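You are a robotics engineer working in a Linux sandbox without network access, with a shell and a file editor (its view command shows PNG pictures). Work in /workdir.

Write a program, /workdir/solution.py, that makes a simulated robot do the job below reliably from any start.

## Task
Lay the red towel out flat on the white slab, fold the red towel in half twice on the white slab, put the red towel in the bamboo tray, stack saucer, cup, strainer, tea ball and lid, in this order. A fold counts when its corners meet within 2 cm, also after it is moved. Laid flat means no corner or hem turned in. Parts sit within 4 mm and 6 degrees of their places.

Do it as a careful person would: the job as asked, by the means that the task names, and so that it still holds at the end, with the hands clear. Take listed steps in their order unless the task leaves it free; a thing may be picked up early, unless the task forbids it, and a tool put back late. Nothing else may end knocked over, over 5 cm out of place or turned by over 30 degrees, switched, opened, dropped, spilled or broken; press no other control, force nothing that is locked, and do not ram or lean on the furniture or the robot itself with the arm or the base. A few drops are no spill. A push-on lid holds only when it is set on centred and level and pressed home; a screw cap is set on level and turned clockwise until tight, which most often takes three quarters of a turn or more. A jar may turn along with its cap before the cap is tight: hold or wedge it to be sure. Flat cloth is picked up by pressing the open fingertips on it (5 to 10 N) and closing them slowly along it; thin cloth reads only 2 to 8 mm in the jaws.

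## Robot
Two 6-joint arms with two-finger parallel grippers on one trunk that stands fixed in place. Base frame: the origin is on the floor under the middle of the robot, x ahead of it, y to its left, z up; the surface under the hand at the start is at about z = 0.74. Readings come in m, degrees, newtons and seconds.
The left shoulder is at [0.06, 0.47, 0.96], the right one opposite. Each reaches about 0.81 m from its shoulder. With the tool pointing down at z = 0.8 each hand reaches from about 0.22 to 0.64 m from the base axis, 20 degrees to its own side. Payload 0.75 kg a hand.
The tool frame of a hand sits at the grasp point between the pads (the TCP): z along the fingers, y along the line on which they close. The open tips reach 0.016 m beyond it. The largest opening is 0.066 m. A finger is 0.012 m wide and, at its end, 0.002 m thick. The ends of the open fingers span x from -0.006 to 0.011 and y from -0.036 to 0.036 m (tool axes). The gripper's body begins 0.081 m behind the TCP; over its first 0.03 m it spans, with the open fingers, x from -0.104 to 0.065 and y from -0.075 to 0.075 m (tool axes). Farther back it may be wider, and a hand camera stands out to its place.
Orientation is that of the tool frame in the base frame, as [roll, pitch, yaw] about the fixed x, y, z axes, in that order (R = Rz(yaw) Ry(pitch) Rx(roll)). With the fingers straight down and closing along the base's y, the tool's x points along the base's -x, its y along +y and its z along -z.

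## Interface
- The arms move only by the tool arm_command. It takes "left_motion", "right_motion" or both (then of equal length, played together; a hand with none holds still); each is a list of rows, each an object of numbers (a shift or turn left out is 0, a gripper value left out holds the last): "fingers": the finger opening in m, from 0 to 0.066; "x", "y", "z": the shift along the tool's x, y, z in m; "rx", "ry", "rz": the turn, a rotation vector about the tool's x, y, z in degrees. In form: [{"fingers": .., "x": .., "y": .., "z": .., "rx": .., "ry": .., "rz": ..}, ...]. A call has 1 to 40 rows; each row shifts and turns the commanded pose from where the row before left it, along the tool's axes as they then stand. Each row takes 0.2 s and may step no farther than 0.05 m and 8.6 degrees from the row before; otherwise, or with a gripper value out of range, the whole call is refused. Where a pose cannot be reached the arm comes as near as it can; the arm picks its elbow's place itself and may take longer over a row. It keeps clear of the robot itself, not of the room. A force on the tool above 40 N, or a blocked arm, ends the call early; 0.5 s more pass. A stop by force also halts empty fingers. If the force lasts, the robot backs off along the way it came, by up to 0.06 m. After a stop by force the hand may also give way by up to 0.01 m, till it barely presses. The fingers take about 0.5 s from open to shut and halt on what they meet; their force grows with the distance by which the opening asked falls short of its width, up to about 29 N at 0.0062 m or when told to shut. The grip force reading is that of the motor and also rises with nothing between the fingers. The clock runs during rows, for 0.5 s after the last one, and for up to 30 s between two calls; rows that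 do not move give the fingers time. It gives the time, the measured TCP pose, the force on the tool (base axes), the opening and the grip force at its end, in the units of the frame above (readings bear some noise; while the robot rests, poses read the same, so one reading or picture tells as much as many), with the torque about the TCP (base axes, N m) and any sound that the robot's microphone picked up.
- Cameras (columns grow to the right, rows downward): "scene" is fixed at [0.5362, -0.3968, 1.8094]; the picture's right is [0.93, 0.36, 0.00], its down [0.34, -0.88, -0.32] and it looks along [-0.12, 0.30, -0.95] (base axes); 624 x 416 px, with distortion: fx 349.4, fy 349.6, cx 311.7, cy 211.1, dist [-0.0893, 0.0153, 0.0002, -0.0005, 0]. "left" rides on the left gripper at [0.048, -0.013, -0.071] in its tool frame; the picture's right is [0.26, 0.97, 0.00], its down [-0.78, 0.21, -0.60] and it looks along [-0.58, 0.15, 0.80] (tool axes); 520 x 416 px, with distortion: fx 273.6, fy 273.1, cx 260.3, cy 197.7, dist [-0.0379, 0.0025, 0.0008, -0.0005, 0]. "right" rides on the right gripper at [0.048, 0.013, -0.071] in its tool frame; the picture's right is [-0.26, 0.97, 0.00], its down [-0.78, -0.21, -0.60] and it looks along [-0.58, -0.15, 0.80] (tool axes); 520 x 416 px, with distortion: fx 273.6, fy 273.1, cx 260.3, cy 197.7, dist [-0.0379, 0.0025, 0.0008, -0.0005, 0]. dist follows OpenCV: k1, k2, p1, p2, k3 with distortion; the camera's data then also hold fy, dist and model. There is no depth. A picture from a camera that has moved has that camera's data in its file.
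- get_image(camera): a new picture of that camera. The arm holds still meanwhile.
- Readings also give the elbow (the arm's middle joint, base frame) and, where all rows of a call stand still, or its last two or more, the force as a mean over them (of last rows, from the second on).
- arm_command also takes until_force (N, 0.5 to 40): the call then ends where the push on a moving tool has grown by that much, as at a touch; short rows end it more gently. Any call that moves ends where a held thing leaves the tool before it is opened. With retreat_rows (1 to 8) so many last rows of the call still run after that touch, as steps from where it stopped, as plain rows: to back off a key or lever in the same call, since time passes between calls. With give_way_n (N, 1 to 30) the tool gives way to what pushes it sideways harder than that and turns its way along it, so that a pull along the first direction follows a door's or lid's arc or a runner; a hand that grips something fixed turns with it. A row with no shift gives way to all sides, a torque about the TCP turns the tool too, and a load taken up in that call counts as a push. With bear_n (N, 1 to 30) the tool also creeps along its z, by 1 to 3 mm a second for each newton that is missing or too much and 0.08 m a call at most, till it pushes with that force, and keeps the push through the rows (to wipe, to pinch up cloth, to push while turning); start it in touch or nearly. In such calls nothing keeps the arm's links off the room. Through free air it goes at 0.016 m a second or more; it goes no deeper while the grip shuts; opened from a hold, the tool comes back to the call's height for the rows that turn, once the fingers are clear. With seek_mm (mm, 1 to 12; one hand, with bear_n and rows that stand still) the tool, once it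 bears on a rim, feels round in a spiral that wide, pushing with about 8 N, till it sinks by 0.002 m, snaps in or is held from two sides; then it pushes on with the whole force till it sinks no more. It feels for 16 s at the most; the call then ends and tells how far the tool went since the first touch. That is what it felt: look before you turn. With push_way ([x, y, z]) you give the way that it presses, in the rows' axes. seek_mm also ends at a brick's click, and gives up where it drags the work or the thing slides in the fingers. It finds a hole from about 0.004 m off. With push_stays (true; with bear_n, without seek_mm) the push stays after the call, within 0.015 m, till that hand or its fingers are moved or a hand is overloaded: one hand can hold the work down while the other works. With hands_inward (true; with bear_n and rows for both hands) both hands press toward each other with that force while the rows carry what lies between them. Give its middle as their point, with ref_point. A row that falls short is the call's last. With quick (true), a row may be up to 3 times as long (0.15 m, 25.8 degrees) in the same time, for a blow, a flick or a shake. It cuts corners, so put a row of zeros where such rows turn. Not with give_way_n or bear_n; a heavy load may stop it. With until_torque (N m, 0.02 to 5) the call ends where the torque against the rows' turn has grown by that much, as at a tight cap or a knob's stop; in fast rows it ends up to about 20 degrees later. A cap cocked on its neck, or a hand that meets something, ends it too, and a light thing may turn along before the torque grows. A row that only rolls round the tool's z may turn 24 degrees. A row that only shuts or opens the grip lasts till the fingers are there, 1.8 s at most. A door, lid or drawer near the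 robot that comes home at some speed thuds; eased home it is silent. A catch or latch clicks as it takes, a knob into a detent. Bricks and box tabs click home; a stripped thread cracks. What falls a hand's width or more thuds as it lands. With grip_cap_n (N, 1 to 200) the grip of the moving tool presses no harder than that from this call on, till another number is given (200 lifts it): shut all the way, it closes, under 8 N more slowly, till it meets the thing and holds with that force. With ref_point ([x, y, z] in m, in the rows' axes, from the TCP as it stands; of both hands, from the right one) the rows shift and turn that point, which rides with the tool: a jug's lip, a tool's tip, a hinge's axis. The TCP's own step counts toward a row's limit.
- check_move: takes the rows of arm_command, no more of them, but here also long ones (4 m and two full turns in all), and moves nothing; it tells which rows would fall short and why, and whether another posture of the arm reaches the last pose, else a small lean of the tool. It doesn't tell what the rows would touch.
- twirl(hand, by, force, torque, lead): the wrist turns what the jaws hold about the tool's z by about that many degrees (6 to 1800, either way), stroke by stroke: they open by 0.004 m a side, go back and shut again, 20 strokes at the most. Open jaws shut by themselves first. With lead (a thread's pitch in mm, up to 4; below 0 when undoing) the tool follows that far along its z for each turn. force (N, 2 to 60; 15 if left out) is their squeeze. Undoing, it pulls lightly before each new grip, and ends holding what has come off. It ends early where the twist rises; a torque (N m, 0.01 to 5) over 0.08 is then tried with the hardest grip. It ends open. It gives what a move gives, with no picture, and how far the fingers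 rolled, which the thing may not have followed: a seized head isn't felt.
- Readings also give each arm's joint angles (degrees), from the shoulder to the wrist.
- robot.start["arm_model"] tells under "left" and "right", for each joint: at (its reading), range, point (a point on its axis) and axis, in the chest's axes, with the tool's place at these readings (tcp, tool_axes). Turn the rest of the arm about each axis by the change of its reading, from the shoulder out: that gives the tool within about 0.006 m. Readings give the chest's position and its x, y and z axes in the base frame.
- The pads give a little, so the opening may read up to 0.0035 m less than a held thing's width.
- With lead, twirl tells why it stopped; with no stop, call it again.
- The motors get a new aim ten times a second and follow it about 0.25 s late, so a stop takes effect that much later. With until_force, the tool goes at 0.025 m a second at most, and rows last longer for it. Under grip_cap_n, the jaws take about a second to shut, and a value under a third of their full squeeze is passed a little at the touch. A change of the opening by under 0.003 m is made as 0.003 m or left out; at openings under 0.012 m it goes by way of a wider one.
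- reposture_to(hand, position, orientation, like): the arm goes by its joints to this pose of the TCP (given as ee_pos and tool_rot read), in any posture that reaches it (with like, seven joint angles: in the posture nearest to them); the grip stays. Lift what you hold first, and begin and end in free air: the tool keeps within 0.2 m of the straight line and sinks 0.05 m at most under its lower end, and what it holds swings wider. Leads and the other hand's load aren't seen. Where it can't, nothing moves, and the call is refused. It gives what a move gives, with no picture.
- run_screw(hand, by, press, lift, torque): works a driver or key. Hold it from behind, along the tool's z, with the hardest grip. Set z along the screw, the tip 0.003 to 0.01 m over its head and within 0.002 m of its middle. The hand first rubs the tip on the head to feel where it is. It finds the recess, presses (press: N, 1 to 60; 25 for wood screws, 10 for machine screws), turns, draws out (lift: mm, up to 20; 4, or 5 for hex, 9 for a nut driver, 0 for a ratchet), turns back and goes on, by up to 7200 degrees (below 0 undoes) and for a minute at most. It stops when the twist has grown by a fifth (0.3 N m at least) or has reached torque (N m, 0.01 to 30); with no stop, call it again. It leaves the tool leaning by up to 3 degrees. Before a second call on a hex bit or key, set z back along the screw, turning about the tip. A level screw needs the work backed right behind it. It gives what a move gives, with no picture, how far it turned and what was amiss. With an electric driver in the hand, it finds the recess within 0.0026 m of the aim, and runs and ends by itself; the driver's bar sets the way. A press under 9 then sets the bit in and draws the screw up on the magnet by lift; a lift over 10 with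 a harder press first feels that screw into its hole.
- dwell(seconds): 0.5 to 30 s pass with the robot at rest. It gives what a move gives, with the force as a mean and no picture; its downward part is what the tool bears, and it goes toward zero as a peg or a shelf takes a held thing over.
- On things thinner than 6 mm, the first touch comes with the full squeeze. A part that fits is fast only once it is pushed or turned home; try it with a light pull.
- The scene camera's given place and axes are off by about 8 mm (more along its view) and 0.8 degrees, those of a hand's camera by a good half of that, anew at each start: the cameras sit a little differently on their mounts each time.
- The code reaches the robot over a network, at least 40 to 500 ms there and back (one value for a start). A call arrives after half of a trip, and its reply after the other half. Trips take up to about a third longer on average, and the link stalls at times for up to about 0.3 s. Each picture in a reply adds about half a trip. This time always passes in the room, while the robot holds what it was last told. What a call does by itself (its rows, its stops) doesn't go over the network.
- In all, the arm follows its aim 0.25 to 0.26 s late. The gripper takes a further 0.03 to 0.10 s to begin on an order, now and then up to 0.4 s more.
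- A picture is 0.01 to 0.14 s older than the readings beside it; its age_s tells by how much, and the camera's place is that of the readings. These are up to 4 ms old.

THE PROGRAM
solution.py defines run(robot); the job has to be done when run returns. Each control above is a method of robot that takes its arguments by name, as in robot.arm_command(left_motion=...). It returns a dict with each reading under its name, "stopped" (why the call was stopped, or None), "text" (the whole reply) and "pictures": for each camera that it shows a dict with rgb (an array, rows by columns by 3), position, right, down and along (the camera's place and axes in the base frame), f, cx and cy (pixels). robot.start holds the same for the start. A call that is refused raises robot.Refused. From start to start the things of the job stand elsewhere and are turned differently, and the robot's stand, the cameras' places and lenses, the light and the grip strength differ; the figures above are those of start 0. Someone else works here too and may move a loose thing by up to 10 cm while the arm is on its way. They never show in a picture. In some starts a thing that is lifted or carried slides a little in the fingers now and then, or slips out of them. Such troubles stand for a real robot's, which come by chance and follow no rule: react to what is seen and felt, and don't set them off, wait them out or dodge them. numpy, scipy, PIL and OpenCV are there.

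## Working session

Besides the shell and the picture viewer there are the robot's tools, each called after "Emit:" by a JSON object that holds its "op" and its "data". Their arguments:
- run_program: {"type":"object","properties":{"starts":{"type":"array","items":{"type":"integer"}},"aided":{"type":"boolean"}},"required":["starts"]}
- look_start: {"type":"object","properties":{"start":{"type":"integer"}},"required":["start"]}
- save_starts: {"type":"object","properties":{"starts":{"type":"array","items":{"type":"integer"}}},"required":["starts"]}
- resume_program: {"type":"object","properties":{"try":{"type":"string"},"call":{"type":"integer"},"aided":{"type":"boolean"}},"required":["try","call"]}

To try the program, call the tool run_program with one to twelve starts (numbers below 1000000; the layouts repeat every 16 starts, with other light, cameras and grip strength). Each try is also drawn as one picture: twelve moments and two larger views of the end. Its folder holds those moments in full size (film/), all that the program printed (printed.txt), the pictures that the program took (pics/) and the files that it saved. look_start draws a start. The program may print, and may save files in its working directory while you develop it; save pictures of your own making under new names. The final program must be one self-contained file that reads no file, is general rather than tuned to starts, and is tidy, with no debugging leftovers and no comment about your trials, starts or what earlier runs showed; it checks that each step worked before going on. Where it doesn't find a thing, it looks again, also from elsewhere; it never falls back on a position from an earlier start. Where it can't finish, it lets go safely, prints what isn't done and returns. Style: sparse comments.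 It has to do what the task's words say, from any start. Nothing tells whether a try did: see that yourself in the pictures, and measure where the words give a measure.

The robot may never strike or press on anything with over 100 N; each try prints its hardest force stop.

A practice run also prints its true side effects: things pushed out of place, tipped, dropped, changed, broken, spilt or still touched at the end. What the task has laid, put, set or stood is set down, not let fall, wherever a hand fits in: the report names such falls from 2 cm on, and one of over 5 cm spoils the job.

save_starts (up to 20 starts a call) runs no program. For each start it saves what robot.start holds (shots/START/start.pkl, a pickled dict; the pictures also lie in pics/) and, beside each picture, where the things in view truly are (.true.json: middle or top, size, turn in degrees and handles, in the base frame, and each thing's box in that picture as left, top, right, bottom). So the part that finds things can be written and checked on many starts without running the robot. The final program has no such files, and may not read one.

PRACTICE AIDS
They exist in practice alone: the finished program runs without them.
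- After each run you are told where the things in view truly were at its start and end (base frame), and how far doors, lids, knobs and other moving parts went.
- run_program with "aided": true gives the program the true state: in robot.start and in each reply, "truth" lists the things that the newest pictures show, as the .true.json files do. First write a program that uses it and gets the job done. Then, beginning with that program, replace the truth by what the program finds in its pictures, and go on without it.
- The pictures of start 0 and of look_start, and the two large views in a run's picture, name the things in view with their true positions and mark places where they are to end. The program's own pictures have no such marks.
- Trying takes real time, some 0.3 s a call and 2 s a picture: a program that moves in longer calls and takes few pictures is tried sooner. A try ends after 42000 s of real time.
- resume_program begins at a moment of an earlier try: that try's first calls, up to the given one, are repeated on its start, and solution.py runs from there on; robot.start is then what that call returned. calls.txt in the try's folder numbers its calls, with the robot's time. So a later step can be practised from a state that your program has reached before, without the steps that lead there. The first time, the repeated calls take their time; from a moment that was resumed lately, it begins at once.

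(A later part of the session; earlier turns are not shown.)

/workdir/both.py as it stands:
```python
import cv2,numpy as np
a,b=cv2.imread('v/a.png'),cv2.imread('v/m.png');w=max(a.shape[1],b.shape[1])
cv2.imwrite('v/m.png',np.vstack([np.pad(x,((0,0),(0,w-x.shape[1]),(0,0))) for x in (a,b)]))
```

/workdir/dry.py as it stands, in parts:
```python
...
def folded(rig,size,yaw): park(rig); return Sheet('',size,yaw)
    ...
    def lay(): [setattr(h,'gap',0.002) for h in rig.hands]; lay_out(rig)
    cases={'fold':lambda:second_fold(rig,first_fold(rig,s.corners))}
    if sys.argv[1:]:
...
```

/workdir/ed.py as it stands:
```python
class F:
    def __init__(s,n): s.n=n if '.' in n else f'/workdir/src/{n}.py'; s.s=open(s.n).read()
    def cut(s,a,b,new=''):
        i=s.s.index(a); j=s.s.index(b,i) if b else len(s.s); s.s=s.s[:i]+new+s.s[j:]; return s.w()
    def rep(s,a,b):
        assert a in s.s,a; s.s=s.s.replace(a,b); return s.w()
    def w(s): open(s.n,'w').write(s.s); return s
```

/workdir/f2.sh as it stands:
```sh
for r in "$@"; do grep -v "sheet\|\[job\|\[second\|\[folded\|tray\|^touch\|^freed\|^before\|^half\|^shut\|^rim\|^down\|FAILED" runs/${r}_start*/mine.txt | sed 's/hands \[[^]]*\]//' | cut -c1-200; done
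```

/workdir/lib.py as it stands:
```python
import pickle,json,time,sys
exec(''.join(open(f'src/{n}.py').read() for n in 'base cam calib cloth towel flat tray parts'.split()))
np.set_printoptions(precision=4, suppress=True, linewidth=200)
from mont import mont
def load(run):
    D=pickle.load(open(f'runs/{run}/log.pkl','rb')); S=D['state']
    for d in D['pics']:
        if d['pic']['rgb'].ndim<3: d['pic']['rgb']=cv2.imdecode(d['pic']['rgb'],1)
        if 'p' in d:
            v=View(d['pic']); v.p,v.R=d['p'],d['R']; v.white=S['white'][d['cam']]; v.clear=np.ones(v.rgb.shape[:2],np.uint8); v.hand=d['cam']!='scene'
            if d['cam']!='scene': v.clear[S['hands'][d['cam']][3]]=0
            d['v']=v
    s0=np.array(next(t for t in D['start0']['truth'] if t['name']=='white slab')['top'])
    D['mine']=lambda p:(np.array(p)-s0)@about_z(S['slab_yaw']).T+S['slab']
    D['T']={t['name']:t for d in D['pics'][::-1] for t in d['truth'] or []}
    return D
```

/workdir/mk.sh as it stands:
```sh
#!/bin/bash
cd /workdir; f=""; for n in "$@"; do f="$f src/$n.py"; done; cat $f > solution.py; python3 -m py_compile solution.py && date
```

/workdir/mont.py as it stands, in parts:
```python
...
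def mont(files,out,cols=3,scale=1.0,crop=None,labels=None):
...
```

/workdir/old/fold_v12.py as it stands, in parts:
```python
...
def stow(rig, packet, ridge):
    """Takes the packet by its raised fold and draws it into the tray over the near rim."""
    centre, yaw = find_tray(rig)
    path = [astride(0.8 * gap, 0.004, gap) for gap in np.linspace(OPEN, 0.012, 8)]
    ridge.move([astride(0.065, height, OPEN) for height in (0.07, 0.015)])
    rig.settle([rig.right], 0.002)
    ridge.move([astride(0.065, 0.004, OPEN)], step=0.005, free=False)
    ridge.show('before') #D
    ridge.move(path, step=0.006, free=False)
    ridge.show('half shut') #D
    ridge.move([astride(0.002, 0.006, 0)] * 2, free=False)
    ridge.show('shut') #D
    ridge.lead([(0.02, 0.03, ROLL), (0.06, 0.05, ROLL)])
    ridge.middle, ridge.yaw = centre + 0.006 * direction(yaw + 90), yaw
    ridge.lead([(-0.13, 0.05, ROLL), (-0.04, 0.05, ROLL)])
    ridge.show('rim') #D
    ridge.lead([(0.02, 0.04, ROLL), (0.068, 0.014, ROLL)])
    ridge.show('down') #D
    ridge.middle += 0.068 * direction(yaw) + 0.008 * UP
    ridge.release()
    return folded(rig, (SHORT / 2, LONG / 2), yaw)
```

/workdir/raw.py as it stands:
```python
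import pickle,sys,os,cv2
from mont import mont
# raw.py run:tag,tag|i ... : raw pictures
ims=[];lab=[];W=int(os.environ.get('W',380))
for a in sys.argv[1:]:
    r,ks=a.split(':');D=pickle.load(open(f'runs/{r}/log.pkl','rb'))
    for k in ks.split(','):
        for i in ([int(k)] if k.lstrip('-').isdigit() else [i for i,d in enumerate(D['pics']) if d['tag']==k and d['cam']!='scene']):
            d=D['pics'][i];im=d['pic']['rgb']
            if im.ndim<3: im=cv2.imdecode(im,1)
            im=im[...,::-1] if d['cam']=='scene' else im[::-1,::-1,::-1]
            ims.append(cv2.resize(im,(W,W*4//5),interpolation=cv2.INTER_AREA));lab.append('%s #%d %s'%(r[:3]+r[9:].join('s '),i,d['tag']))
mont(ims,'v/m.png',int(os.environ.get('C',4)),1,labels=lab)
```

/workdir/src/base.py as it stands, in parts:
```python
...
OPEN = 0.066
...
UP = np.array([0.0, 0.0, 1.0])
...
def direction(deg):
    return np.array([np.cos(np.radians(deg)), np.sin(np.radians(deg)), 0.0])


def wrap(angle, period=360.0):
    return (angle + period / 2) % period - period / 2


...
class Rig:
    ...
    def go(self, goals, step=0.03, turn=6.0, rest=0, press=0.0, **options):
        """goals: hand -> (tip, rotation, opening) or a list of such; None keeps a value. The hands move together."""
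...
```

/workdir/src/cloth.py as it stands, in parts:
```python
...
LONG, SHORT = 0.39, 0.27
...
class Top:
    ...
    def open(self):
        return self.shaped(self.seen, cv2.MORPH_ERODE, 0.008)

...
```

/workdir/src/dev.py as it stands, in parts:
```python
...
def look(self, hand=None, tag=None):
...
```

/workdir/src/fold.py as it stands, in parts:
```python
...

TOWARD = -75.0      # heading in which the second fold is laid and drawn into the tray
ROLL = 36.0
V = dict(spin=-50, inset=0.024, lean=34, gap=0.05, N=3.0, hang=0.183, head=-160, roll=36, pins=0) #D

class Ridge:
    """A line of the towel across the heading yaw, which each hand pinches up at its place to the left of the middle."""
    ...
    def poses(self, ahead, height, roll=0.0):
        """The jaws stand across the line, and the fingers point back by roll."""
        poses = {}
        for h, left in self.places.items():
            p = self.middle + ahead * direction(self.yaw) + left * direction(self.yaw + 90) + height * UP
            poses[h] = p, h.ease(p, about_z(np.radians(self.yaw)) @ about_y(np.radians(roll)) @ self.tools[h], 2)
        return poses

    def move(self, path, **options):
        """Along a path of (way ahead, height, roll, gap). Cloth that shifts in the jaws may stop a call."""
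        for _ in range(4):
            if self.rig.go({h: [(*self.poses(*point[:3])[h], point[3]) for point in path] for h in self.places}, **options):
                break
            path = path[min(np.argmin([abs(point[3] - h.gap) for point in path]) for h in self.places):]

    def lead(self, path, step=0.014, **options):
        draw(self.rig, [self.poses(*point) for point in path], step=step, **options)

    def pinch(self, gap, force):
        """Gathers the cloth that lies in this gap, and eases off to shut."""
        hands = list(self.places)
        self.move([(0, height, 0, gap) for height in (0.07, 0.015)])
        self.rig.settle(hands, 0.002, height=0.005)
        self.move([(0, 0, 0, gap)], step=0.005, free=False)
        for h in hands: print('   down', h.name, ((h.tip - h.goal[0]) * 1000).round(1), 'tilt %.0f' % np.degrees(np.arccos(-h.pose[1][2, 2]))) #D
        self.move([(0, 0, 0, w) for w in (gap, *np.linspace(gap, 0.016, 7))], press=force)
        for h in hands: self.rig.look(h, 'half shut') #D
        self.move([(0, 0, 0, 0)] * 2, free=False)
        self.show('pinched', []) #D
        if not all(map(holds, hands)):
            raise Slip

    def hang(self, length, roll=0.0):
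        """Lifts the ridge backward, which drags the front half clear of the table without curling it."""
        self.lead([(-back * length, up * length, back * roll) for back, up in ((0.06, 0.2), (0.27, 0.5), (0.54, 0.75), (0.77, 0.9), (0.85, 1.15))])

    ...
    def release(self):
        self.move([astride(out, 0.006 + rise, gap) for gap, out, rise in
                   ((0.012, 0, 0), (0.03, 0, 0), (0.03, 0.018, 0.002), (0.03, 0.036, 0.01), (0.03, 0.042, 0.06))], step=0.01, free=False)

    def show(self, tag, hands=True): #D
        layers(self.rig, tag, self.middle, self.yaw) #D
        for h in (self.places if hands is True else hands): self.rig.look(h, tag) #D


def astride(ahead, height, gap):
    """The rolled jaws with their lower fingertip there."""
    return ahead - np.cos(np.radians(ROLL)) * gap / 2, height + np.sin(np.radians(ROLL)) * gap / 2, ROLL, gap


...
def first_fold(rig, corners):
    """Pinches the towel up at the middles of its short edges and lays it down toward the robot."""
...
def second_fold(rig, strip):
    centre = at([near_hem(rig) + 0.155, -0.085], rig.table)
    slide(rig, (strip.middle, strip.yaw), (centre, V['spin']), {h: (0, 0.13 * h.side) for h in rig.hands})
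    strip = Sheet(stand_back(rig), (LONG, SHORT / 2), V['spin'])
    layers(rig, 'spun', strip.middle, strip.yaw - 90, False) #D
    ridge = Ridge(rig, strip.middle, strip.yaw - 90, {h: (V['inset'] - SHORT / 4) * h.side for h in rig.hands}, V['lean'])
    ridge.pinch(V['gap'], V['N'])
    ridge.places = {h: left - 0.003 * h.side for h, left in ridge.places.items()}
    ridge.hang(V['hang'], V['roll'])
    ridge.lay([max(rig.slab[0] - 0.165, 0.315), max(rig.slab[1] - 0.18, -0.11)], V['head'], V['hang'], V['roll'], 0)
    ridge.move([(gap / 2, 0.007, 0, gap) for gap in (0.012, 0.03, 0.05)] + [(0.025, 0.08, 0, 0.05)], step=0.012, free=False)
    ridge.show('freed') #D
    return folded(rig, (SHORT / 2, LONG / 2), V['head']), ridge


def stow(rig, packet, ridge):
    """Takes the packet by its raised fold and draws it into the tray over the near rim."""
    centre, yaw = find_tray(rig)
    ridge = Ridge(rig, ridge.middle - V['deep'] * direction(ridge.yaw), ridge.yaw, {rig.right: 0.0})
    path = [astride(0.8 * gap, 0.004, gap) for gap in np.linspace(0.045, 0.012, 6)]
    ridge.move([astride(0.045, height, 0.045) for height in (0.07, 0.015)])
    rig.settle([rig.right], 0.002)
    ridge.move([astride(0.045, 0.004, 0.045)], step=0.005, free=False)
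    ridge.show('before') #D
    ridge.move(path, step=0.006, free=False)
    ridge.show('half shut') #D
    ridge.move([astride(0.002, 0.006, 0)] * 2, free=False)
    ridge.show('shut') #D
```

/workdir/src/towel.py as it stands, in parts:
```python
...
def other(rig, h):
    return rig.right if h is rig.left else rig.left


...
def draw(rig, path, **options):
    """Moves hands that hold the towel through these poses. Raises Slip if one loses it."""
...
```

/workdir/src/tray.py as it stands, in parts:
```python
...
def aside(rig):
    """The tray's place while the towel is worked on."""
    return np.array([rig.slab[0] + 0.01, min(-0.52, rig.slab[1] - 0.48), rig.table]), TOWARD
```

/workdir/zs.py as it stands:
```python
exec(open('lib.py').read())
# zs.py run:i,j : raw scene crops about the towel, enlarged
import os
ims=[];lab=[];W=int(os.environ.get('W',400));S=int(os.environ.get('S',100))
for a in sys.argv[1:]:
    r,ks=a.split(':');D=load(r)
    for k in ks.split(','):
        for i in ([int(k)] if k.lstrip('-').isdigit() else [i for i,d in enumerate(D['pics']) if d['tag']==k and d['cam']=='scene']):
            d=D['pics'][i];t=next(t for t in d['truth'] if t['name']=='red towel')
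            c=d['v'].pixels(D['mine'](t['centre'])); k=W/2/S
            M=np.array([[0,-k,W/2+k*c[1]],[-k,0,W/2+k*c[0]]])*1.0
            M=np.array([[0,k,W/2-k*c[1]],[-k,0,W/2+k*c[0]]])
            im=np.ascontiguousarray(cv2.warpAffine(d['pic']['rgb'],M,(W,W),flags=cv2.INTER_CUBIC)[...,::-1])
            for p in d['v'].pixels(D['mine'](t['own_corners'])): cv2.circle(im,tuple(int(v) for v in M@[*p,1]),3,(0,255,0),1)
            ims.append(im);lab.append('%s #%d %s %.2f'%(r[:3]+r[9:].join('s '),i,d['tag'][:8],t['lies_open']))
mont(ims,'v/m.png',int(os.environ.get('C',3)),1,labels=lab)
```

View /workdir/v/m.png

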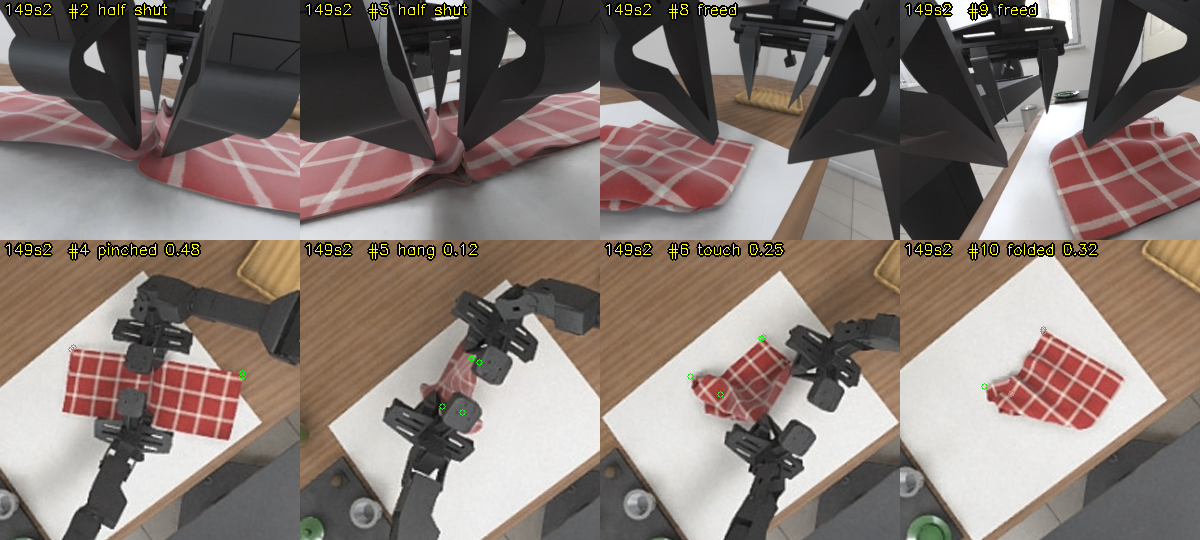

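```bash
cd /workdir; python3 - <<'E'
from ed import F
f=F('fold')
f.rep('''    def move(self, path, **options):
''','''    def move(self, path, hands=None, **options):
''')
f.rep('''        for _ in range(4):
            if self.rig.go({h: [(*self.poses(*point[:3])[h], point[3]) for point in path] for h in self.places}, **options):
                break
            path = path[min(np.argmin([abs(point[3] - h.gap) for point in path]) for h in self.places):]
''','''        hands = hands or self.places
        for _ in range(4):
            if self.rig.go({h: [(*self.poses(*point[:3])[h], point[3]) for point in path] for h in hands}, **options):
                break
            path = path[min(np.argmin([abs(point[3] - h.gap) for point in path]) for h in hands):]
''')
f.rep('''    def hang(self''','''    def deepen(self):
        """Raises the ridge, and grips it lower down with one hand after the other."""
        self.lead([(0, V['up'], 0)], 0.008)
        self.show('raised') #D
        for h in self.rig.hands[::-1]:
            self.move([(0, V['up'], 0, V['open'])] * 2 + [(0, V['low'], 0, V['open'])], [h], step=0.01, free=False)
            self.rig.look(h, 'lowered') #D
            self.move([(0, V['low'], 0, gap) for gap in (0.02, 0.012, 0, 0)], [h], free=False)
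        self.show('deep') #D

    def hang(self''')
f.rep("    ridge.hang(V['hang']","    ridge.deepen()\n    ridge.hang(V['hang']")
f.rep("hang=0.183","up=0.04, low=0.012, open=0.03, deep=0, hang=0.155")
f.rep("0.165, 0.315)","0.15, 0.335)")
f.rep("np.linspace(0.045, 0.012, 6)","np.linspace(OPEN, 0.012, 8)").rep("astride(0.045, height, 0.045)","astride(0.06, height, OPEN)").rep("astride(0.045, 0.004, 0.045)","astride(0.06, 0.004, OPEN)")
E
python3 dry.py; ./mk.sh base cam calib cloth dev towel flat tray fold main e60; cat > variant.txt <<'E'
dict()
E
```

```text
== 0.448 -0.02 0.24
== 0.448 0.03 0.145
== 0.448 0.08 0.2
== 0.498 -0.07 0.23
== 0.498 0.08 0.24
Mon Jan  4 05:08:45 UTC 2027
```

Emit:
{"op": "resume_program", "data": {"try": "149_start2", "call": 149, "aided": true}}

```text
start 2: the program ran to its end; ended at 321 s after 43 calls; force stops 0; side effects: towel tray was pushed out of place; picture: runs/150_start2/film.png
truly, at the start (base frame, m): red towel middle [0.595, 0.174, 0.762], its own corners [[0.614, 0.284, 0.742], [0.545, 0.157, 0.741], [0.584, 0.044, 0.741], [0.68, 0.236, 0.741]], 23% lying open; white slab top [0.448, 0.03, 0.74], turned -90.0 degrees; towel tray top [0.466, -0.365, 0.746], turned -78.0 degrees; green saucer middle [0.314, 0.348, 0.757], turned -168.0 degrees; green tea cup middle [0.676, 0.348, 0.773], turned 108.0 degrees; tea strainer middle [0.435, 0.305, 0.771], turned 163.0 degrees; pressed tea ball middle [0.535, 0.327, 0.762], turned -91.0 degrees; green cup lid middle [0.483, 0.446, 0.766], turned 3.0 degrees; tea board middle [0.423, 0.375, 0.747], turned -90.0 degrees; bamboo tray middle [0.466, -0.365, 0.751], turned -78.0 degrees
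truly, at the end (base frame, m): red towel middle [0.401, -0.057, 0.745], its own corners [[0.512, -0.069, 0.741], [0.496, -0.13, 0.745], [0.513, -0.03, 0.753], [0.46, 0.005, 0.741]], 33% lying open; white slab top [0.448, 0.03, 0.74], turned -90.0 degrees; towel tray top [0.459, -0.511, 0.746], turned -163.0 degrees; green saucer middle [0.314, 0.348, 0.757], turned -168.0 degrees; green tea cup middle [0.676, 0.348, 0.773], turned 108.0 degrees; tea strainer middle [0.435, 0.305, 0.771], turned 163.0 degrees; pressed tea ball middle [0.535, 0.327, 0.762], turned -91.0 degrees; green cup lid middle [0.483, 0.446, 0.766], turned 3.0 degrees; bamboo tray middle [0.459, -0.511, 0.751], turned -163.0 degrees; tea board middle [0.423, 0.375, 0.747], turned -90.0 degrees
```

```bash
cd /workdir; cut -c1-200 runs/150_start2/mine.txt | grep -v "sheet\|  \["; W=370 C=4 python3 raw.py "150_start2:raised,lowered,deep,freed"; cp v/m.png v/a.png;  W=300 C=5 python3 zs.py "150_start2:deep,hang,touch,folded"; python3 both.py
```

```text
VARIANT dict()
spun t=269 pairs 391 391 cross 5 7 all 395 [[200, 67, 6], [-191, 64, 11], [-195, 62, 6], [195, 66, 4]]
   down left [-0.8 -4.2 10.2] tilt 34
   down right [4.2 1.6 8.6] tilt 34
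pinched t=282 pairs 349 351 cross 3 6 all 354 [[178, 67, 6], [-171, 70, 9], [-176, 68, 6], [175, 67, 5]] hands [0, -40, 7] [-4, 42, 9] 0.0026 0.0029
raised t=284 pairs 336 338 cross 4 7 all 342 [[173, 66, 6], [-163, 66, 10], [-169, 64, 7], [170, 67, 5]] hands [2, -46, 45] [0, 45, 43] 0.0026 0.0029
deep t=301 pairs 325 333 cross 6 7 all 333 [[160, 72, 6], [-164, 56, 9], [-170, 55, 6], [163, 67, 6]] hands [1, -44, 18] [-7, 50, 18] 0.0043 0.0026
hang t=309 pairs 51 70 cross 49 39 all 90 [[-187, 8, 1], [-224, 37, 22], [-230, 4, 1], [-176, -38, 7]] hands [-181, -46, 188] [-179, 47, 179] 0.0029 0.0026
touch t=310 pairs 62 63 cross 77 98 all 122 [[-242, 30, 1], [-204, 79, 5], [-261, -1, 14], [-216, -43, 1]] hands [-85, -44, 72] [-91, 45, 75] 0.0029 0.0029
freed t=315 pairs 63 65 cross 90 102 all 140 [[-177, 22, 1], [-141, 73, 5], [-191, -15, 13], [-154, -66, 1]] hands [34, -52, 67] [27, 46, 78] 0.0505 0.0502
CHECK False [[-62, 33, 23, -77], [6, 28, 63, 32]]
FOLD t=320 pairs 63 65 cross 90 102 all 140 [[-94, 59, 1], [-49, 104, 5], [-114, 26, 13], [-86, -31, 1]]
FAILED Slip() ['second_fold 1485', 'folded 1455'] 320.4
```

View /workdir/v/m.png

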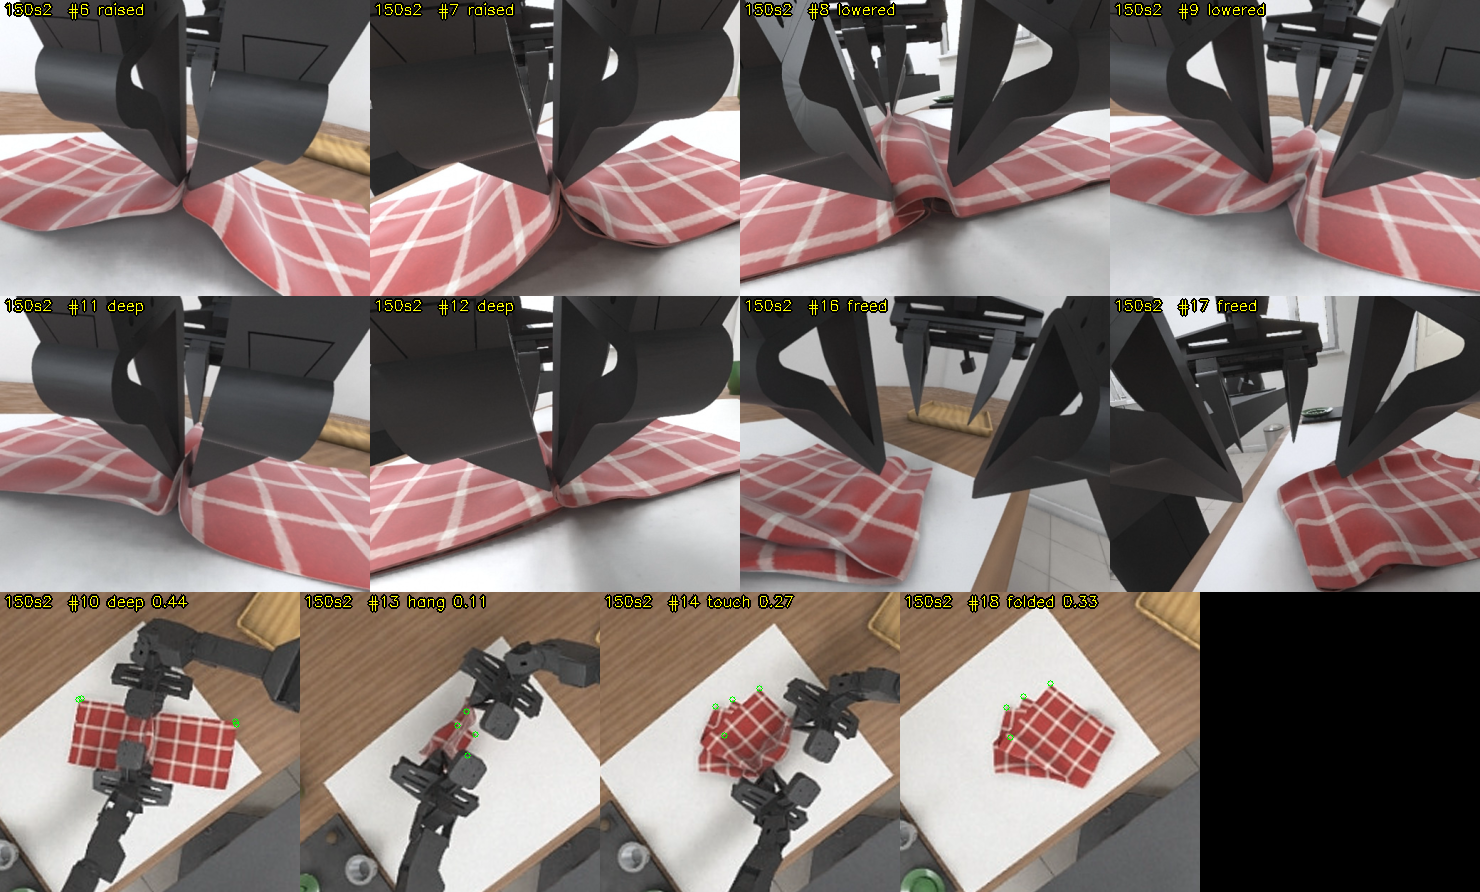

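```bash
cd /workdir && cat > hz.py <<'E'
import pickle,sys,os,cv2
from mont import mont
# hz.py run:tag,tag : zoomed right-hand pictures round the fingertips
ims=[];lab=[];S=float(os.environ.get('S',2.2))
for a in sys.argv[1:]:
    r,ks=a.split(':');D=pickle.load(open(f'runs/{r}/log.pkl','rb'))
    for i,d in enumerate(D['pics']):
        if d['tag'] in ks.split(',') and d['cam'] in os.environ.get('CAM','right'):
            im=cv2.imdecode(d['pic']['rgb'],1)[::-1,::-1,::-1][190:340,150:370]
            ims.append(cv2.resize(im,None,fx=S,fy=S,interpolation=cv2.INTER_CUBIC));lab.append('%s #%d %s'%(r[:3]+r[9:].join('s '),i,d['tag']))
mont(ims,'v/m.png',int(os.environ.get('C',3)),1,labels=lab)
E
python3 hz.py "148_start2:half shut" "149_start2:half shut" "150_start2:half shut,raised"
```

```text
(no output)
```

View /workdir/v/m.png

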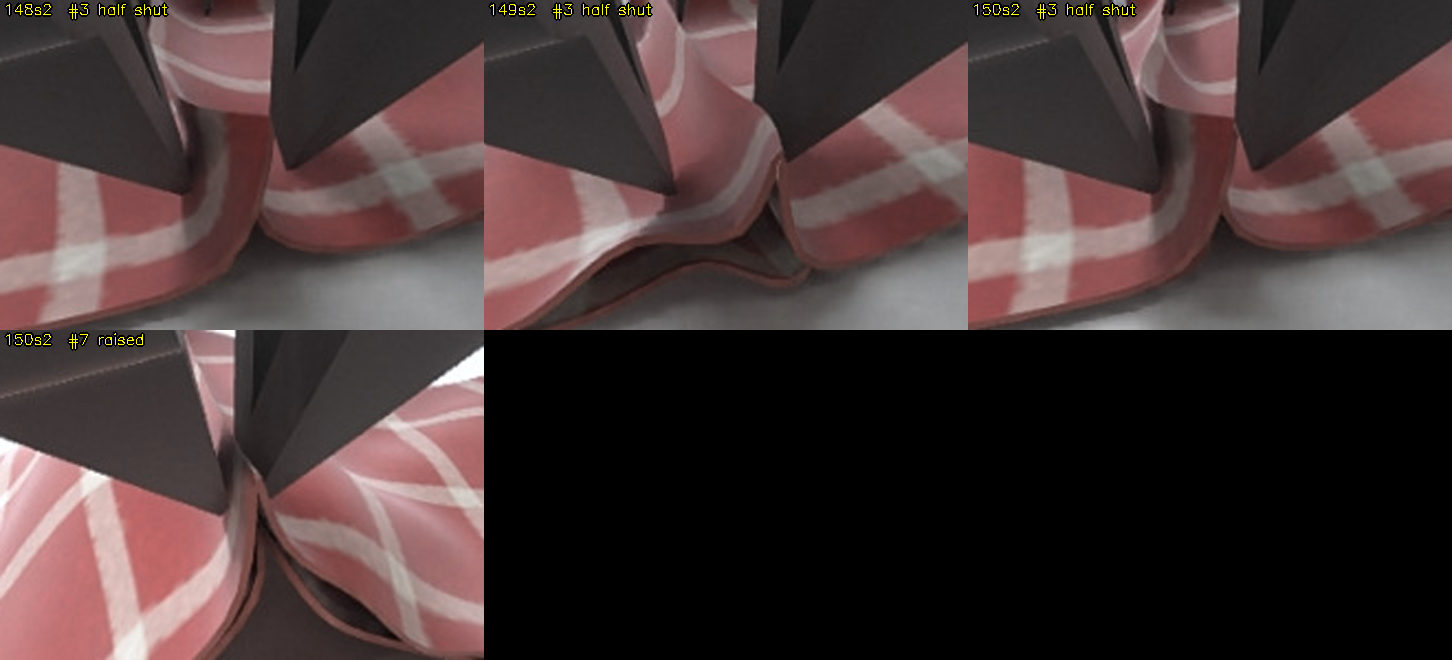

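```bash
cd /workdir; python3 - <<'E'
from ed import F
f=F('fold')
f.cut("    def deepen","    def hang(self")
f.rep("    ridge.deepen()\n","    ridge.lead([(0, 0.035, 0)])\n    ridge.show('raised') #D\n")
f.rep("up=0.04, low=0.012, open=0.03, deep=0, hang=0.155","deep=0.008, hang=0.178, shut=2, dx=0").rep("N=3.0","N=4.5")
f.rep("self.move([(0, 0, 0, 0)] * 2, free=False)","self.move([(0, 0, 0, 0)] * 2, free=False, press=V['shut'])")
f.rep("Ridge(rig, strip.middle, strip.yaw - 90,","Ridge(rig, strip.middle + V['dx'] * direction(strip.yaw - 90), strip.yaw - 90,")
f.rep("path, hands=None, **options","path, **options").rep("        hands = hands or self.places\n","").rep("for h in hands}, **options","for h in self.places}, **options").rep("for h in hands):]","for h in self.places):]")
f.s+='''    start, turn = ridge.middle, wrap(yaw - ridge.yaw)
    entry = centre - 0.15 * direction(yaw)
    path = []
    for share in np.linspace(0, 1, 7)[1:]:
        ridge.middle, ridge.yaw = start + share * (entry - start), yaw - turn * (1 - share) ** 1.5
        path.append(ridge.poses(0, min(0.015 + 0.06 * share, 0.05), ROLL))
    draw(rig, path, step=0.014)
    ridge.show('entry') #D
    ridge.middle = centre
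    ridge.lead([(-0.04, 0.05, ROLL), (0.02, 0.04, ROLL), (0.08, 0.014, ROLL)])
    ridge.show('down') #D
    ridge.middle = centre + 0.08 * direction(yaw) + 0.008 * UP
    ridge.release()
    return folded(rig, (SHORT / 2, LONG / 2), yaw)
'''
f.w()
f.rep("TOWARD = -75.0","TOWARD = -95.0")
F('tray').rep("rig.slab[0] + 0.01, min(-0.52, rig.slab[1] - 0.48)","max(rig.slab[0] - 0.1, 0.36), min(-0.52, rig.slab[1] - 0.48)")
F('dry.py').rep("lambda:second_fold(rig,first_fold(rig,s.corners))","lambda:stow(rig,*second_fold(rig,first_fold(rig,s.corners)))")
E
python3 dry.py; ./mk.sh base cam calib cloth dev towel flat tray fold main e60; cat > variant.txt <<'E'
dict(all=1)
dict(all=1,dx=0.004,inset=0.02)
dict(all=1,dx=-0.003,N=6)
E
```

```text
== 0.448 -0.02 0.24
  fold release/move if self.rig.go({h: [(*self.poses(*point[:3])              apart 110 joint -67.8 stand 17 low 42 tilt 36
  fold folded/park rig.go(goals)                                              apart 64 joint -58.6 stand 38 low 122 tilt 36
  fold stow/move if self.rig.go({h: [(*self.poses(*point[:3])                 apart 493 joint 7.9 stand -0 low 39 tilt 36
  fold stow draw(rig, path, step=0.014)                                       apart 525 joint -90.2 stand 23 low 42 tilt 40
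  fold stow ridge.lead([(-0.04, 0.05, ROLL), (0.02, 0.04                      apart 834 joint -68.2 stand 47 low 47 tilt 36
== 0.448 0.03 0.145
  fold release/move if self.rig.go({h: [(*self.poses(*point[:3])              apart 110 joint -67.8 stand 17 low 42 tilt 36
  fold folded/park rig.go(goals)                                              apart 64 joint -58.6 stand 38 low 122 tilt 36
  fold stow/move if self.rig.go({h: [(*self.poses(*point[:3])                 apart 493 joint 7.9 stand -0 low 39 tilt 36
  fold stow draw(rig, path, step=0.014)                                       apart 525 joint -90.2 stand 23 low 42 tilt 40
  fold stow ridge.lead([(-0.04, 0.05, ROLL), (0.02, 0.04                      apart 834 joint -68.2 stand 47 low 47 tilt 36
== 0.448 0.08 0.2
  fold release/move if self.rig.go({h: [(*self.poses(*point[:3])              apart 110 joint -67.8 stand 17 low 42 tilt 36
  fold folded/park rig.go(goals)                                              apart 64 joint -58.6 stand 38 low 122 tilt 36
  fold stow/move if self.rig.go({h: [(*self.poses(*point[:3])                 apart 483 joint 8.4 stand -0 low 39 tilt 36
  fold stow draw(rig, path, step=0.014)                                       apart 516 joint -90.7 stand 23 low 42 tilt 40
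  fold stow ridge.lead([(-0.04, 0.05, ROLL), (0.02, 0.04                      apart 834 joint -68.2 stand 47 low 47 tilt 36
== 0.498 -0.07 0.23
  fold release/move if self.rig.go({h: [(*self.poses(*point[:3])              apart 110 joint -63.7 stand 17 low 42 tilt 36
  fold folded/park rig.go(goals)                                              apart 66 joint -55.4 stand 38 low 122 tilt 36
  fold stow draw(rig, path, step=0.014)                                       apart 526 joint -92.2 stand 35 low 41 tilt 42
  fold stow ridge.lead([(-0.04, 0.05, ROLL), (0.02, 0.04                      apart 867 joint -64.0 stand 84 low 47 tilt 36
== 0.498 0.08 0.24
  fold release/move if self.rig.go({h: [(*self.poses(*point[:3])              apart 110 joint -63.4 stand 17 low 42 tilt 36
  fold folded/park rig.go(goals)                                              apart 66 joint -54.6 stand 38 low 122 tilt 36
  fold stow draw(rig, path, step=0.014)                                       apart 516 joint -89.4 stand 35 low 41 tilt 42
  fold stow ridge.lead([(-0.04, 0.05, ROLL), (0.02, 0.04                      apart 838 joint -63.8 stand 84 low 47 tilt 36
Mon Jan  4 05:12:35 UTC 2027
```

```bash
cd /workdir && python3 - <<'E'
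from ed import F
f=F('fold')
f.rep("yaw + 90 * h.side, lean)","yaw - np.copysign(90, left - 0.001), lean)")
f.rep("np.linspace(OPEN, 0.012, 8)","np.linspace(0.04, 0.012, 5)").rep("astride(0.06, height, OPEN)","astride(0.04, height, 0.04)").rep("astride(0.06, 0.004, OPEN)","astride(0.04, 0.004, 0.04)")
f.rep("0.15, 0.335)","0.15, 0.34)")
F('tray').rep("wrap(best[2] + 30, 180) - 30","wrap(best[2] + 30, 180) - 30")
E
python3 dry.py; ./mk.sh base cam calib cloth dev towel flat tray fold main e60
```

```text
== 0.448 -0.02 0.24
  fold stow/move if self.rig.go({h: [(*self.poses(*point[:3])                 apart 536 joint -43.3 stand 16 low 39 tilt 36
  fold stow draw(rig, path, step=0.014)                                       apart 569 joint -87.7 stand 39 low 41 tilt 40
== 0.448 0.03 0.145
  fold stow/move if self.rig.go({h: [(*self.poses(*point[:3])                 apart 536 joint -43.3 stand 16 low 39 tilt 36
  fold stow draw(rig, path, step=0.014)                                       apart 569 joint -87.7 stand 39 low 41 tilt 40
== 0.448 0.08 0.2
  fold stow/move if self.rig.go({h: [(*self.poses(*point[:3])                 apart 529 joint -40.5 stand 16 low 39 tilt 38
  fold stow draw(rig, path, step=0.014)                                       apart 560 joint -85.9 stand 39 low 41 tilt 40
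== 0.498 -0.07 0.23
  fold stow/move if self.rig.go({h: [(*self.poses(*point[:3])                 apart 538 joint -42.1 stand 24 low 39 tilt 38
  fold stow draw(rig, path, step=0.014)                                       apart 571 joint -92.1 stand 48 low 41 tilt 42
== 0.498 0.08 0.24
  fold stow/move if self.rig.go({h: [(*self.poses(*point[:3])                 apart 529 joint -39.3 stand 24 low 39 tilt 38
  fold stow draw(rig, path, step=0.014)                                       apart 561 joint -89.9 stand 48 low 41 tilt 42
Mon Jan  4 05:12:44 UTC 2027
```

Emit:
{"op": "resume_program", "data": {"try": "150_start2", "call": 149, "aided": true}}

```text
start 2: the program ran to its end; ended at 324 s after 60 calls; force stops 0; side effects: towel tray was pushed out of place; picture: runs/151_start2/film.png
truly, at the start (base frame, m): red towel middle [0.595, 0.174, 0.762], its own corners [[0.614, 0.284, 0.742], [0.545, 0.157, 0.741], [0.584, 0.044, 0.741], [0.68, 0.236, 0.741]], 23% lying open; white slab top [0.448, 0.03, 0.74], turned -90.0 degrees; towel tray top [0.466, -0.365, 0.746], turned -78.0 degrees; green saucer middle [0.314, 0.348, 0.757], turned -168.0 degrees; green tea cup middle [0.676, 0.348, 0.773], turned 108.0 degrees; tea strainer middle [0.435, 0.305, 0.771], turned 163.0 degrees; pressed tea ball middle [0.535, 0.327, 0.762], turned -91.0 degrees; green cup lid middle [0.483, 0.446, 0.766], turned 3.0 degrees; tea board middle [0.423, 0.375, 0.747], turned -90.0 degrees; bamboo tray middle [0.466, -0.365, 0.751], turned -78.0 degrees
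truly, at the end (base frame, m): red towel middle [0.4, -0.073, 0.745], its own corners [[0.507, -0.076, 0.741], [0.515, -0.078, 0.752], [0.518, -0.076, 0.749], [0.507, -0.072, 0.742]], 26% lying open; white slab top [0.448, 0.03, 0.74], turned -90.0 degrees; towel tray top [0.459, -0.511, 0.746], turned -163.0 degrees; green saucer middle [0.314, 0.348, 0.757], turned -168.0 degrees; green tea cup middle [0.676, 0.348, 0.773], turned 108.0 degrees; tea strainer middle [0.435, 0.305, 0.771], turned 163.0 degrees; pressed tea ball middle [0.535, 0.327, 0.762], turned -91.0 degrees; green cup lid middle [0.483, 0.446, 0.766], turned 3.0 degrees; tea board middle [0.423, 0.375, 0.747], turned -90.0 degrees; bamboo tray middle [0.459, -0.511, 0.751], turned -163.0 degrees
```

Emit:
{"op": "resume_program", "data": {"try": "150_start2", "call": 149, "aided": true}}

```text
start 2: the program ran to its end; ended at 305 s after 34 calls; force stops 0; side effects: towel tray was pushed out of place; picture: runs/152_start2/film.png
truly, at the start (base frame, m): red towel middle [0.595, 0.174, 0.762], its own corners [[0.614, 0.284, 0.742], [0.545, 0.157, 0.741], [0.584, 0.044, 0.741], [0.68, 0.236, 0.741]], 23% lying open; white slab top [0.448, 0.03, 0.74], turned -90.0 degrees; towel tray top [0.466, -0.365, 0.746], turned -78.0 degrees; green saucer middle [0.314, 0.348, 0.757], turned -168.0 degrees; green tea cup middle [0.676, 0.348, 0.773], turned 108.0 degrees; tea strainer middle [0.435, 0.305, 0.771], turned 163.0 degrees; pressed tea ball middle [0.535, 0.327, 0.762], turned -91.0 degrees; green cup lid middle [0.483, 0.446, 0.766], turned 3.0 degrees; tea board middle [0.423, 0.375, 0.747], turned -90.0 degrees; bamboo tray middle [0.466, -0.365, 0.751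], turned -78.0 degrees
truly, at the end (base frame, m): red towel middle [0.424, -0.078, 0.744], its own corners [[0.54, -0.119, 0.741], [0.52, -0.088, 0.752], [0.525, -0.07, 0.752], [0.543, -0.113, 0.741]], 29% lying open; white slab top [0.448, 0.03, 0.74], turned -90.0 degrees; towel tray top [0.459, -0.511, 0.746], turned -163.0 degrees; green saucer middle [0.314, 0.348, 0.757], turned -168.0 degrees; green tea cup middle [0.676, 0.348, 0.773], turned 108.0 degrees; tea strainer middle [0.435, 0.305, 0.771], turned 163.0 degrees; pressed tea ball middle [0.535, 0.327, 0.762], turned -91.0 degrees; green cup lid middle [0.483, 0.446, 0.766], turned 3.0 degrees; bamboo tray middle [0.459, -0.511, 0.751], turned -163.0 degrees; tea board middle [0.423, 0.375, 0.747], turned -90.0 degrees
```

Emit:
{"op": "resume_program", "data": {"try": "150_start2", "call": 149, "aided": true}}

```text
start 2: the program ran to its end; ended at 306 s after 35 calls; force stops 0; side effects: towel tray was pushed out of place; picture: runs/153_start2/film.png
truly, at the start (base frame, m): red towel middle [0.595, 0.174, 0.762], its own corners [[0.614, 0.284, 0.742], [0.545, 0.157, 0.741], [0.584, 0.044, 0.741], [0.68, 0.236, 0.741]], 23% lying open; white slab top [0.448, 0.03, 0.74], turned -90.0 degrees; towel tray top [0.466, -0.365, 0.746], turned -78.0 degrees; green saucer middle [0.314, 0.348, 0.757], turned -168.0 degrees; green tea cup middle [0.676, 0.348, 0.773], turned 108.0 degrees; tea strainer middle [0.435, 0.305, 0.771], turned 163.0 degrees; pressed tea ball middle [0.535, 0.327, 0.762], turned -91.0 degrees; green cup lid middle [0.483, 0.446, 0.766], turned 3.0 degrees; tea board middle [0.423, 0.375, 0.747], turned -90.0 degrees; bamboo tray middle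 [0.466, -0.365, 0.751], turned -78.0 degrees
truly, at the end (base frame, m): red towel middle [0.417, -0.042, 0.748], its own corners [[0.53, -0.13, 0.742], [0.514, -0.144, 0.747], [0.488, 0.064, 0.741], [0.424, 0.007, 0.741]], 38% lying open; white slab top [0.448, 0.03, 0.74], turned -90.0 degrees; towel tray top [0.459, -0.511, 0.746], turned -163.0 degrees; green saucer middle [0.314, 0.348, 0.757], turned -168.0 degrees; green tea cup middle [0.676, 0.348, 0.773], turned 108.0 degrees; tea strainer middle [0.435, 0.305, 0.771], turned 163.0 degrees; pressed tea ball middle [0.535, 0.327, 0.762], turned -91.0 degrees; green cup lid middle [0.483, 0.446, 0.766], turned 3.0 degrees; bamboo tray middle [0.459, -0.511, 0.751], turned -163.0 degrees; tea board middle [0.423, 0.375, 0.747], turned -90.0 degrees
```

```bash
cd /workdir; bash f2.sh 151 152 153; S=1.6 C=4 python3 hz.py $(for r in 151 152 153; do echo "${r}_start2:raised,before,shut,down"; done);  cp v/m.png v/a.png;  W=280 C=5 python3 zs.py 151_start2:folded 152_start2:folded 153_start2:folded; python3 both.py
```

```text
VARIANT dict(all=1)
spun t=269 pairs 391 391 cross 5 7 all 395 [[199, 67, 6], [-191, 64, 11], [-196, 62, 7], [195, 67, 4]]
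   down left [ 0.9 -4.4 11. ] tilt 34
   down right [2.8 3.2 9.2] tilt 34
pinched t=283 pairs 351 354 cross 2 7 all 356 [[180, 60, 6], [-170, 75, 10], [-176, 73, 6], [178, 61, 5]]  [-2, 43, 7] 0.002 0.0032
raised t=284 pairs 338 339 cross 4 5 all 343 [[174, 55, 6], [-164, 71, 9], [-169, 70, 7], [170, 56, 5]]  [-2, 41, 40] 0.002 0.0032
hang t=292 pairs 44 21 cross 7 20 all 44 [[-189, 50, 22], [-231, 45, 35], [-213, 46, 26], [-192, 44, 26]]  [-201, 43, 207] 0.002 0.0032
CHECK True [[5, 3, -2, 4], [4, 5, 9, 12]]
FOLD t=305 pairs 14 14 cross 4 5 all 14 [[-81, 64, 1], [-86, 70, 12], [-90, 70, 9], [-83, 60, 2]]
!! call not played 310.4 None ['right hand out of reach, approached as far as the arm can: row 16 (row 16: joint 6 at its end (1 is at the shoulder); short by 0.017 m and 4.0 degrees)']
!! call not played 311.2 None ['right hand out of reach, approached as far as the arm can: row 1 (row 1: joint 6 at its end (1 is at the shoulder); short by 0.019 m and 4.0 degrees)']
!! call not played 311.9 None ['right hand out of reach, approached as far as the arm can: row 1 (row 1: joint 6 at its end (1 is at the shoulder); short by 0.017 m and 3.0 degrees)']
!! call not played 312.7 None ['right hand out of reach, approached as far as the arm can: row 1 (row 1: joint 6 at its end (1 is at the shoulder); short by 0.018 m and 3.0 degrees)']
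!! call not played 313.7 None ['right hand out of reach, approached as far as the arm can: row 2 (row 2: joint 6 at its end (1 is at the shoulder); short by 0.006 m and 3.0 degrees)']
!! call not played 314.7 None ['right hand out of reach, approached as far as the arm can: row 2 (row 2: joint 6 at its end (1 is at the shoulder); short by 0.003 m and 3.0 degrees)']
!! call not played 315.5 None ['right hand out of reach, approached as far as the arm can: row 1 (row 1: joint 6 at its end (1 is at the shoulder); short by 0.012 m and 1.0 degrees)']
!! call not played 316.2 None ['right hand out of reach, approached as far as the arm can: row 1 (row 1: joint 6 at its end (1 is at the shoulder); short by 0.012 m and 1.0 degrees)']
!! call not played 317.2 None ['right hand out of reach, approached as far as the arm can: row 1 (row 1: joint 6 at its end (1 is at the shoulder); short by 0.013 m and 1.0 degrees)']
!! call not played 318.0 None ['right hand out of reach, approached as far as the arm can: row 1 (row 1: joint 6 at its end (1 is at the shoulder); short by 0.012 m and 1.0 degrees)']
!! call not played 318.8 None ['right hand out of reach, approached as far as the arm can: row 1 (row 1: joint 6 at its end (1 is at the shoulder); short by 0.012 m and 1.0 degrees)']
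!! call not played 319.6 None ['right hand out of reach, approached as far as the arm can: row 1 (row 1: joint 6 at its end (1 is at the shoulder); short by 0.012 m and 1.0 degrees)']
!! call not played 320.5 None ['right hand out of reach, approached as far as the arm can: row 1 (row 1: joint 6 at its end (1 is at the shoulder); short by 0.02 m and 2.0 degrees)']
!! call not played 321.3 None ['right hand out of reach, approached as far as the arm can: row 1 (row 1: joint 6 at its end (1 is at the shoulder); short by 0.028 m and 2.0 degrees)']
!! call not played 322.1 None ['right hand out of reach, approached as far as the arm can: row 1 (row 1: joint 6 at its end (1 is at the shoulder); short by 0.028 m and 3.0 degrees)']
!! call not played 322.9 None ['right hand out of reach, approached as far as the arm can: row 1 (row 1: joint 6 at its end (1 is at the shoulder); short by 0.026 m and 3.0 degrees)']
!! call not played 323.9 None ['right hand out of reach, approached as far as the arm can: row 1 (row 1: joint 6 at its end (1 is at the shoulder); short by 0.009 m and 4.0 degrees)']
   SLIP [(0.0, array([ 0.3355, -0.1214,  0.7871]))]
VARIANT dict(all=1,dx=0.004,inset=0.02)
spun t=269 pairs 391 390 cross 5 7 all 395 [[200, 68, 6], [-191, 64, 11], [-196, 62, 6], [195, 67, 4]]
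   down left [ 0.7 -3.7 10.7] tilt 34
   down right [3.  2.3 8.6] tilt 34
pinched t=283 pairs 352 356 cross 3 6 all 358 [[177, 68, 6], [-175, 66, 9], [-181, 64, 7], [175, 67, 4]]  [-2, 46, 7] 0.0055 0.0035
raised t=284 pairs 340 343 cross 4 7 all 346 [[174, 69, 6], [-166, 66, 9], [-172, 65, 7], [171, 68, 4]]  [-1, 47, 39] 0.0055 0.0035
hang t=291 pairs 62 46 cross 9 33 all 62 [[-195, 57, 16], [-239, 24, 44], [-214, 8, 29], [-197, 49, 19]]  [-200, 49, 202] 0.0055 0.0032
CHECK False [[9, 11, 8, -12], [8, 17, 28, 37]]
FOLD t=304 pairs 38 48 cross 7 19 all 52 [[-87, 89, 1], [-82, 53, 12], [-94, 38, 12], [-92, 85, 1]]
VARIANT dict(all=1,dx=-0.003,N=6)
spun t=269 pairs 389 390 cross 5 7 all 394 [[199, 68, 6], [-191, 65, 11], [-195, 62, 6], [195, 66, 4]]
   down left [ 1.3 -5.4 10.1] tilt 34
   down right [3.5 3.3 9. ] tilt 34
pinched t=284 pairs 348 350 cross 4 7 all 354 [[184, 63, 6], [-164, 74, 10], [-170, 72, 7], [180, 64, 5]]  [-1, 43, 6] 0.0023 0.0122
raised t=285 pairs 338 346 cross 4 12 all 350 [[180, 61, 7], [-157, 76, 8], [-169, 73, 7], [177, 61, 5]]  [2, 40, 30] 0.0023 0.0119
hang t=293 pairs 37 44 cross 147 135 all 161 [[-187, 62, 21], [-217, 69, 41], [-219, -61, 2], [-182, -84, 4]]  [-200, 46, 204] 0.0023 0.0119
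CHECK False [[-62, 12, 20, -61], [-9, 52, 104, -41]]
FOLD t=306 pairs 22 86 cross 173 210 all 210 [[-73, 120, 2], [-53, 126, 7], [-123, -72, 1], [-41, -50, 1]]
```

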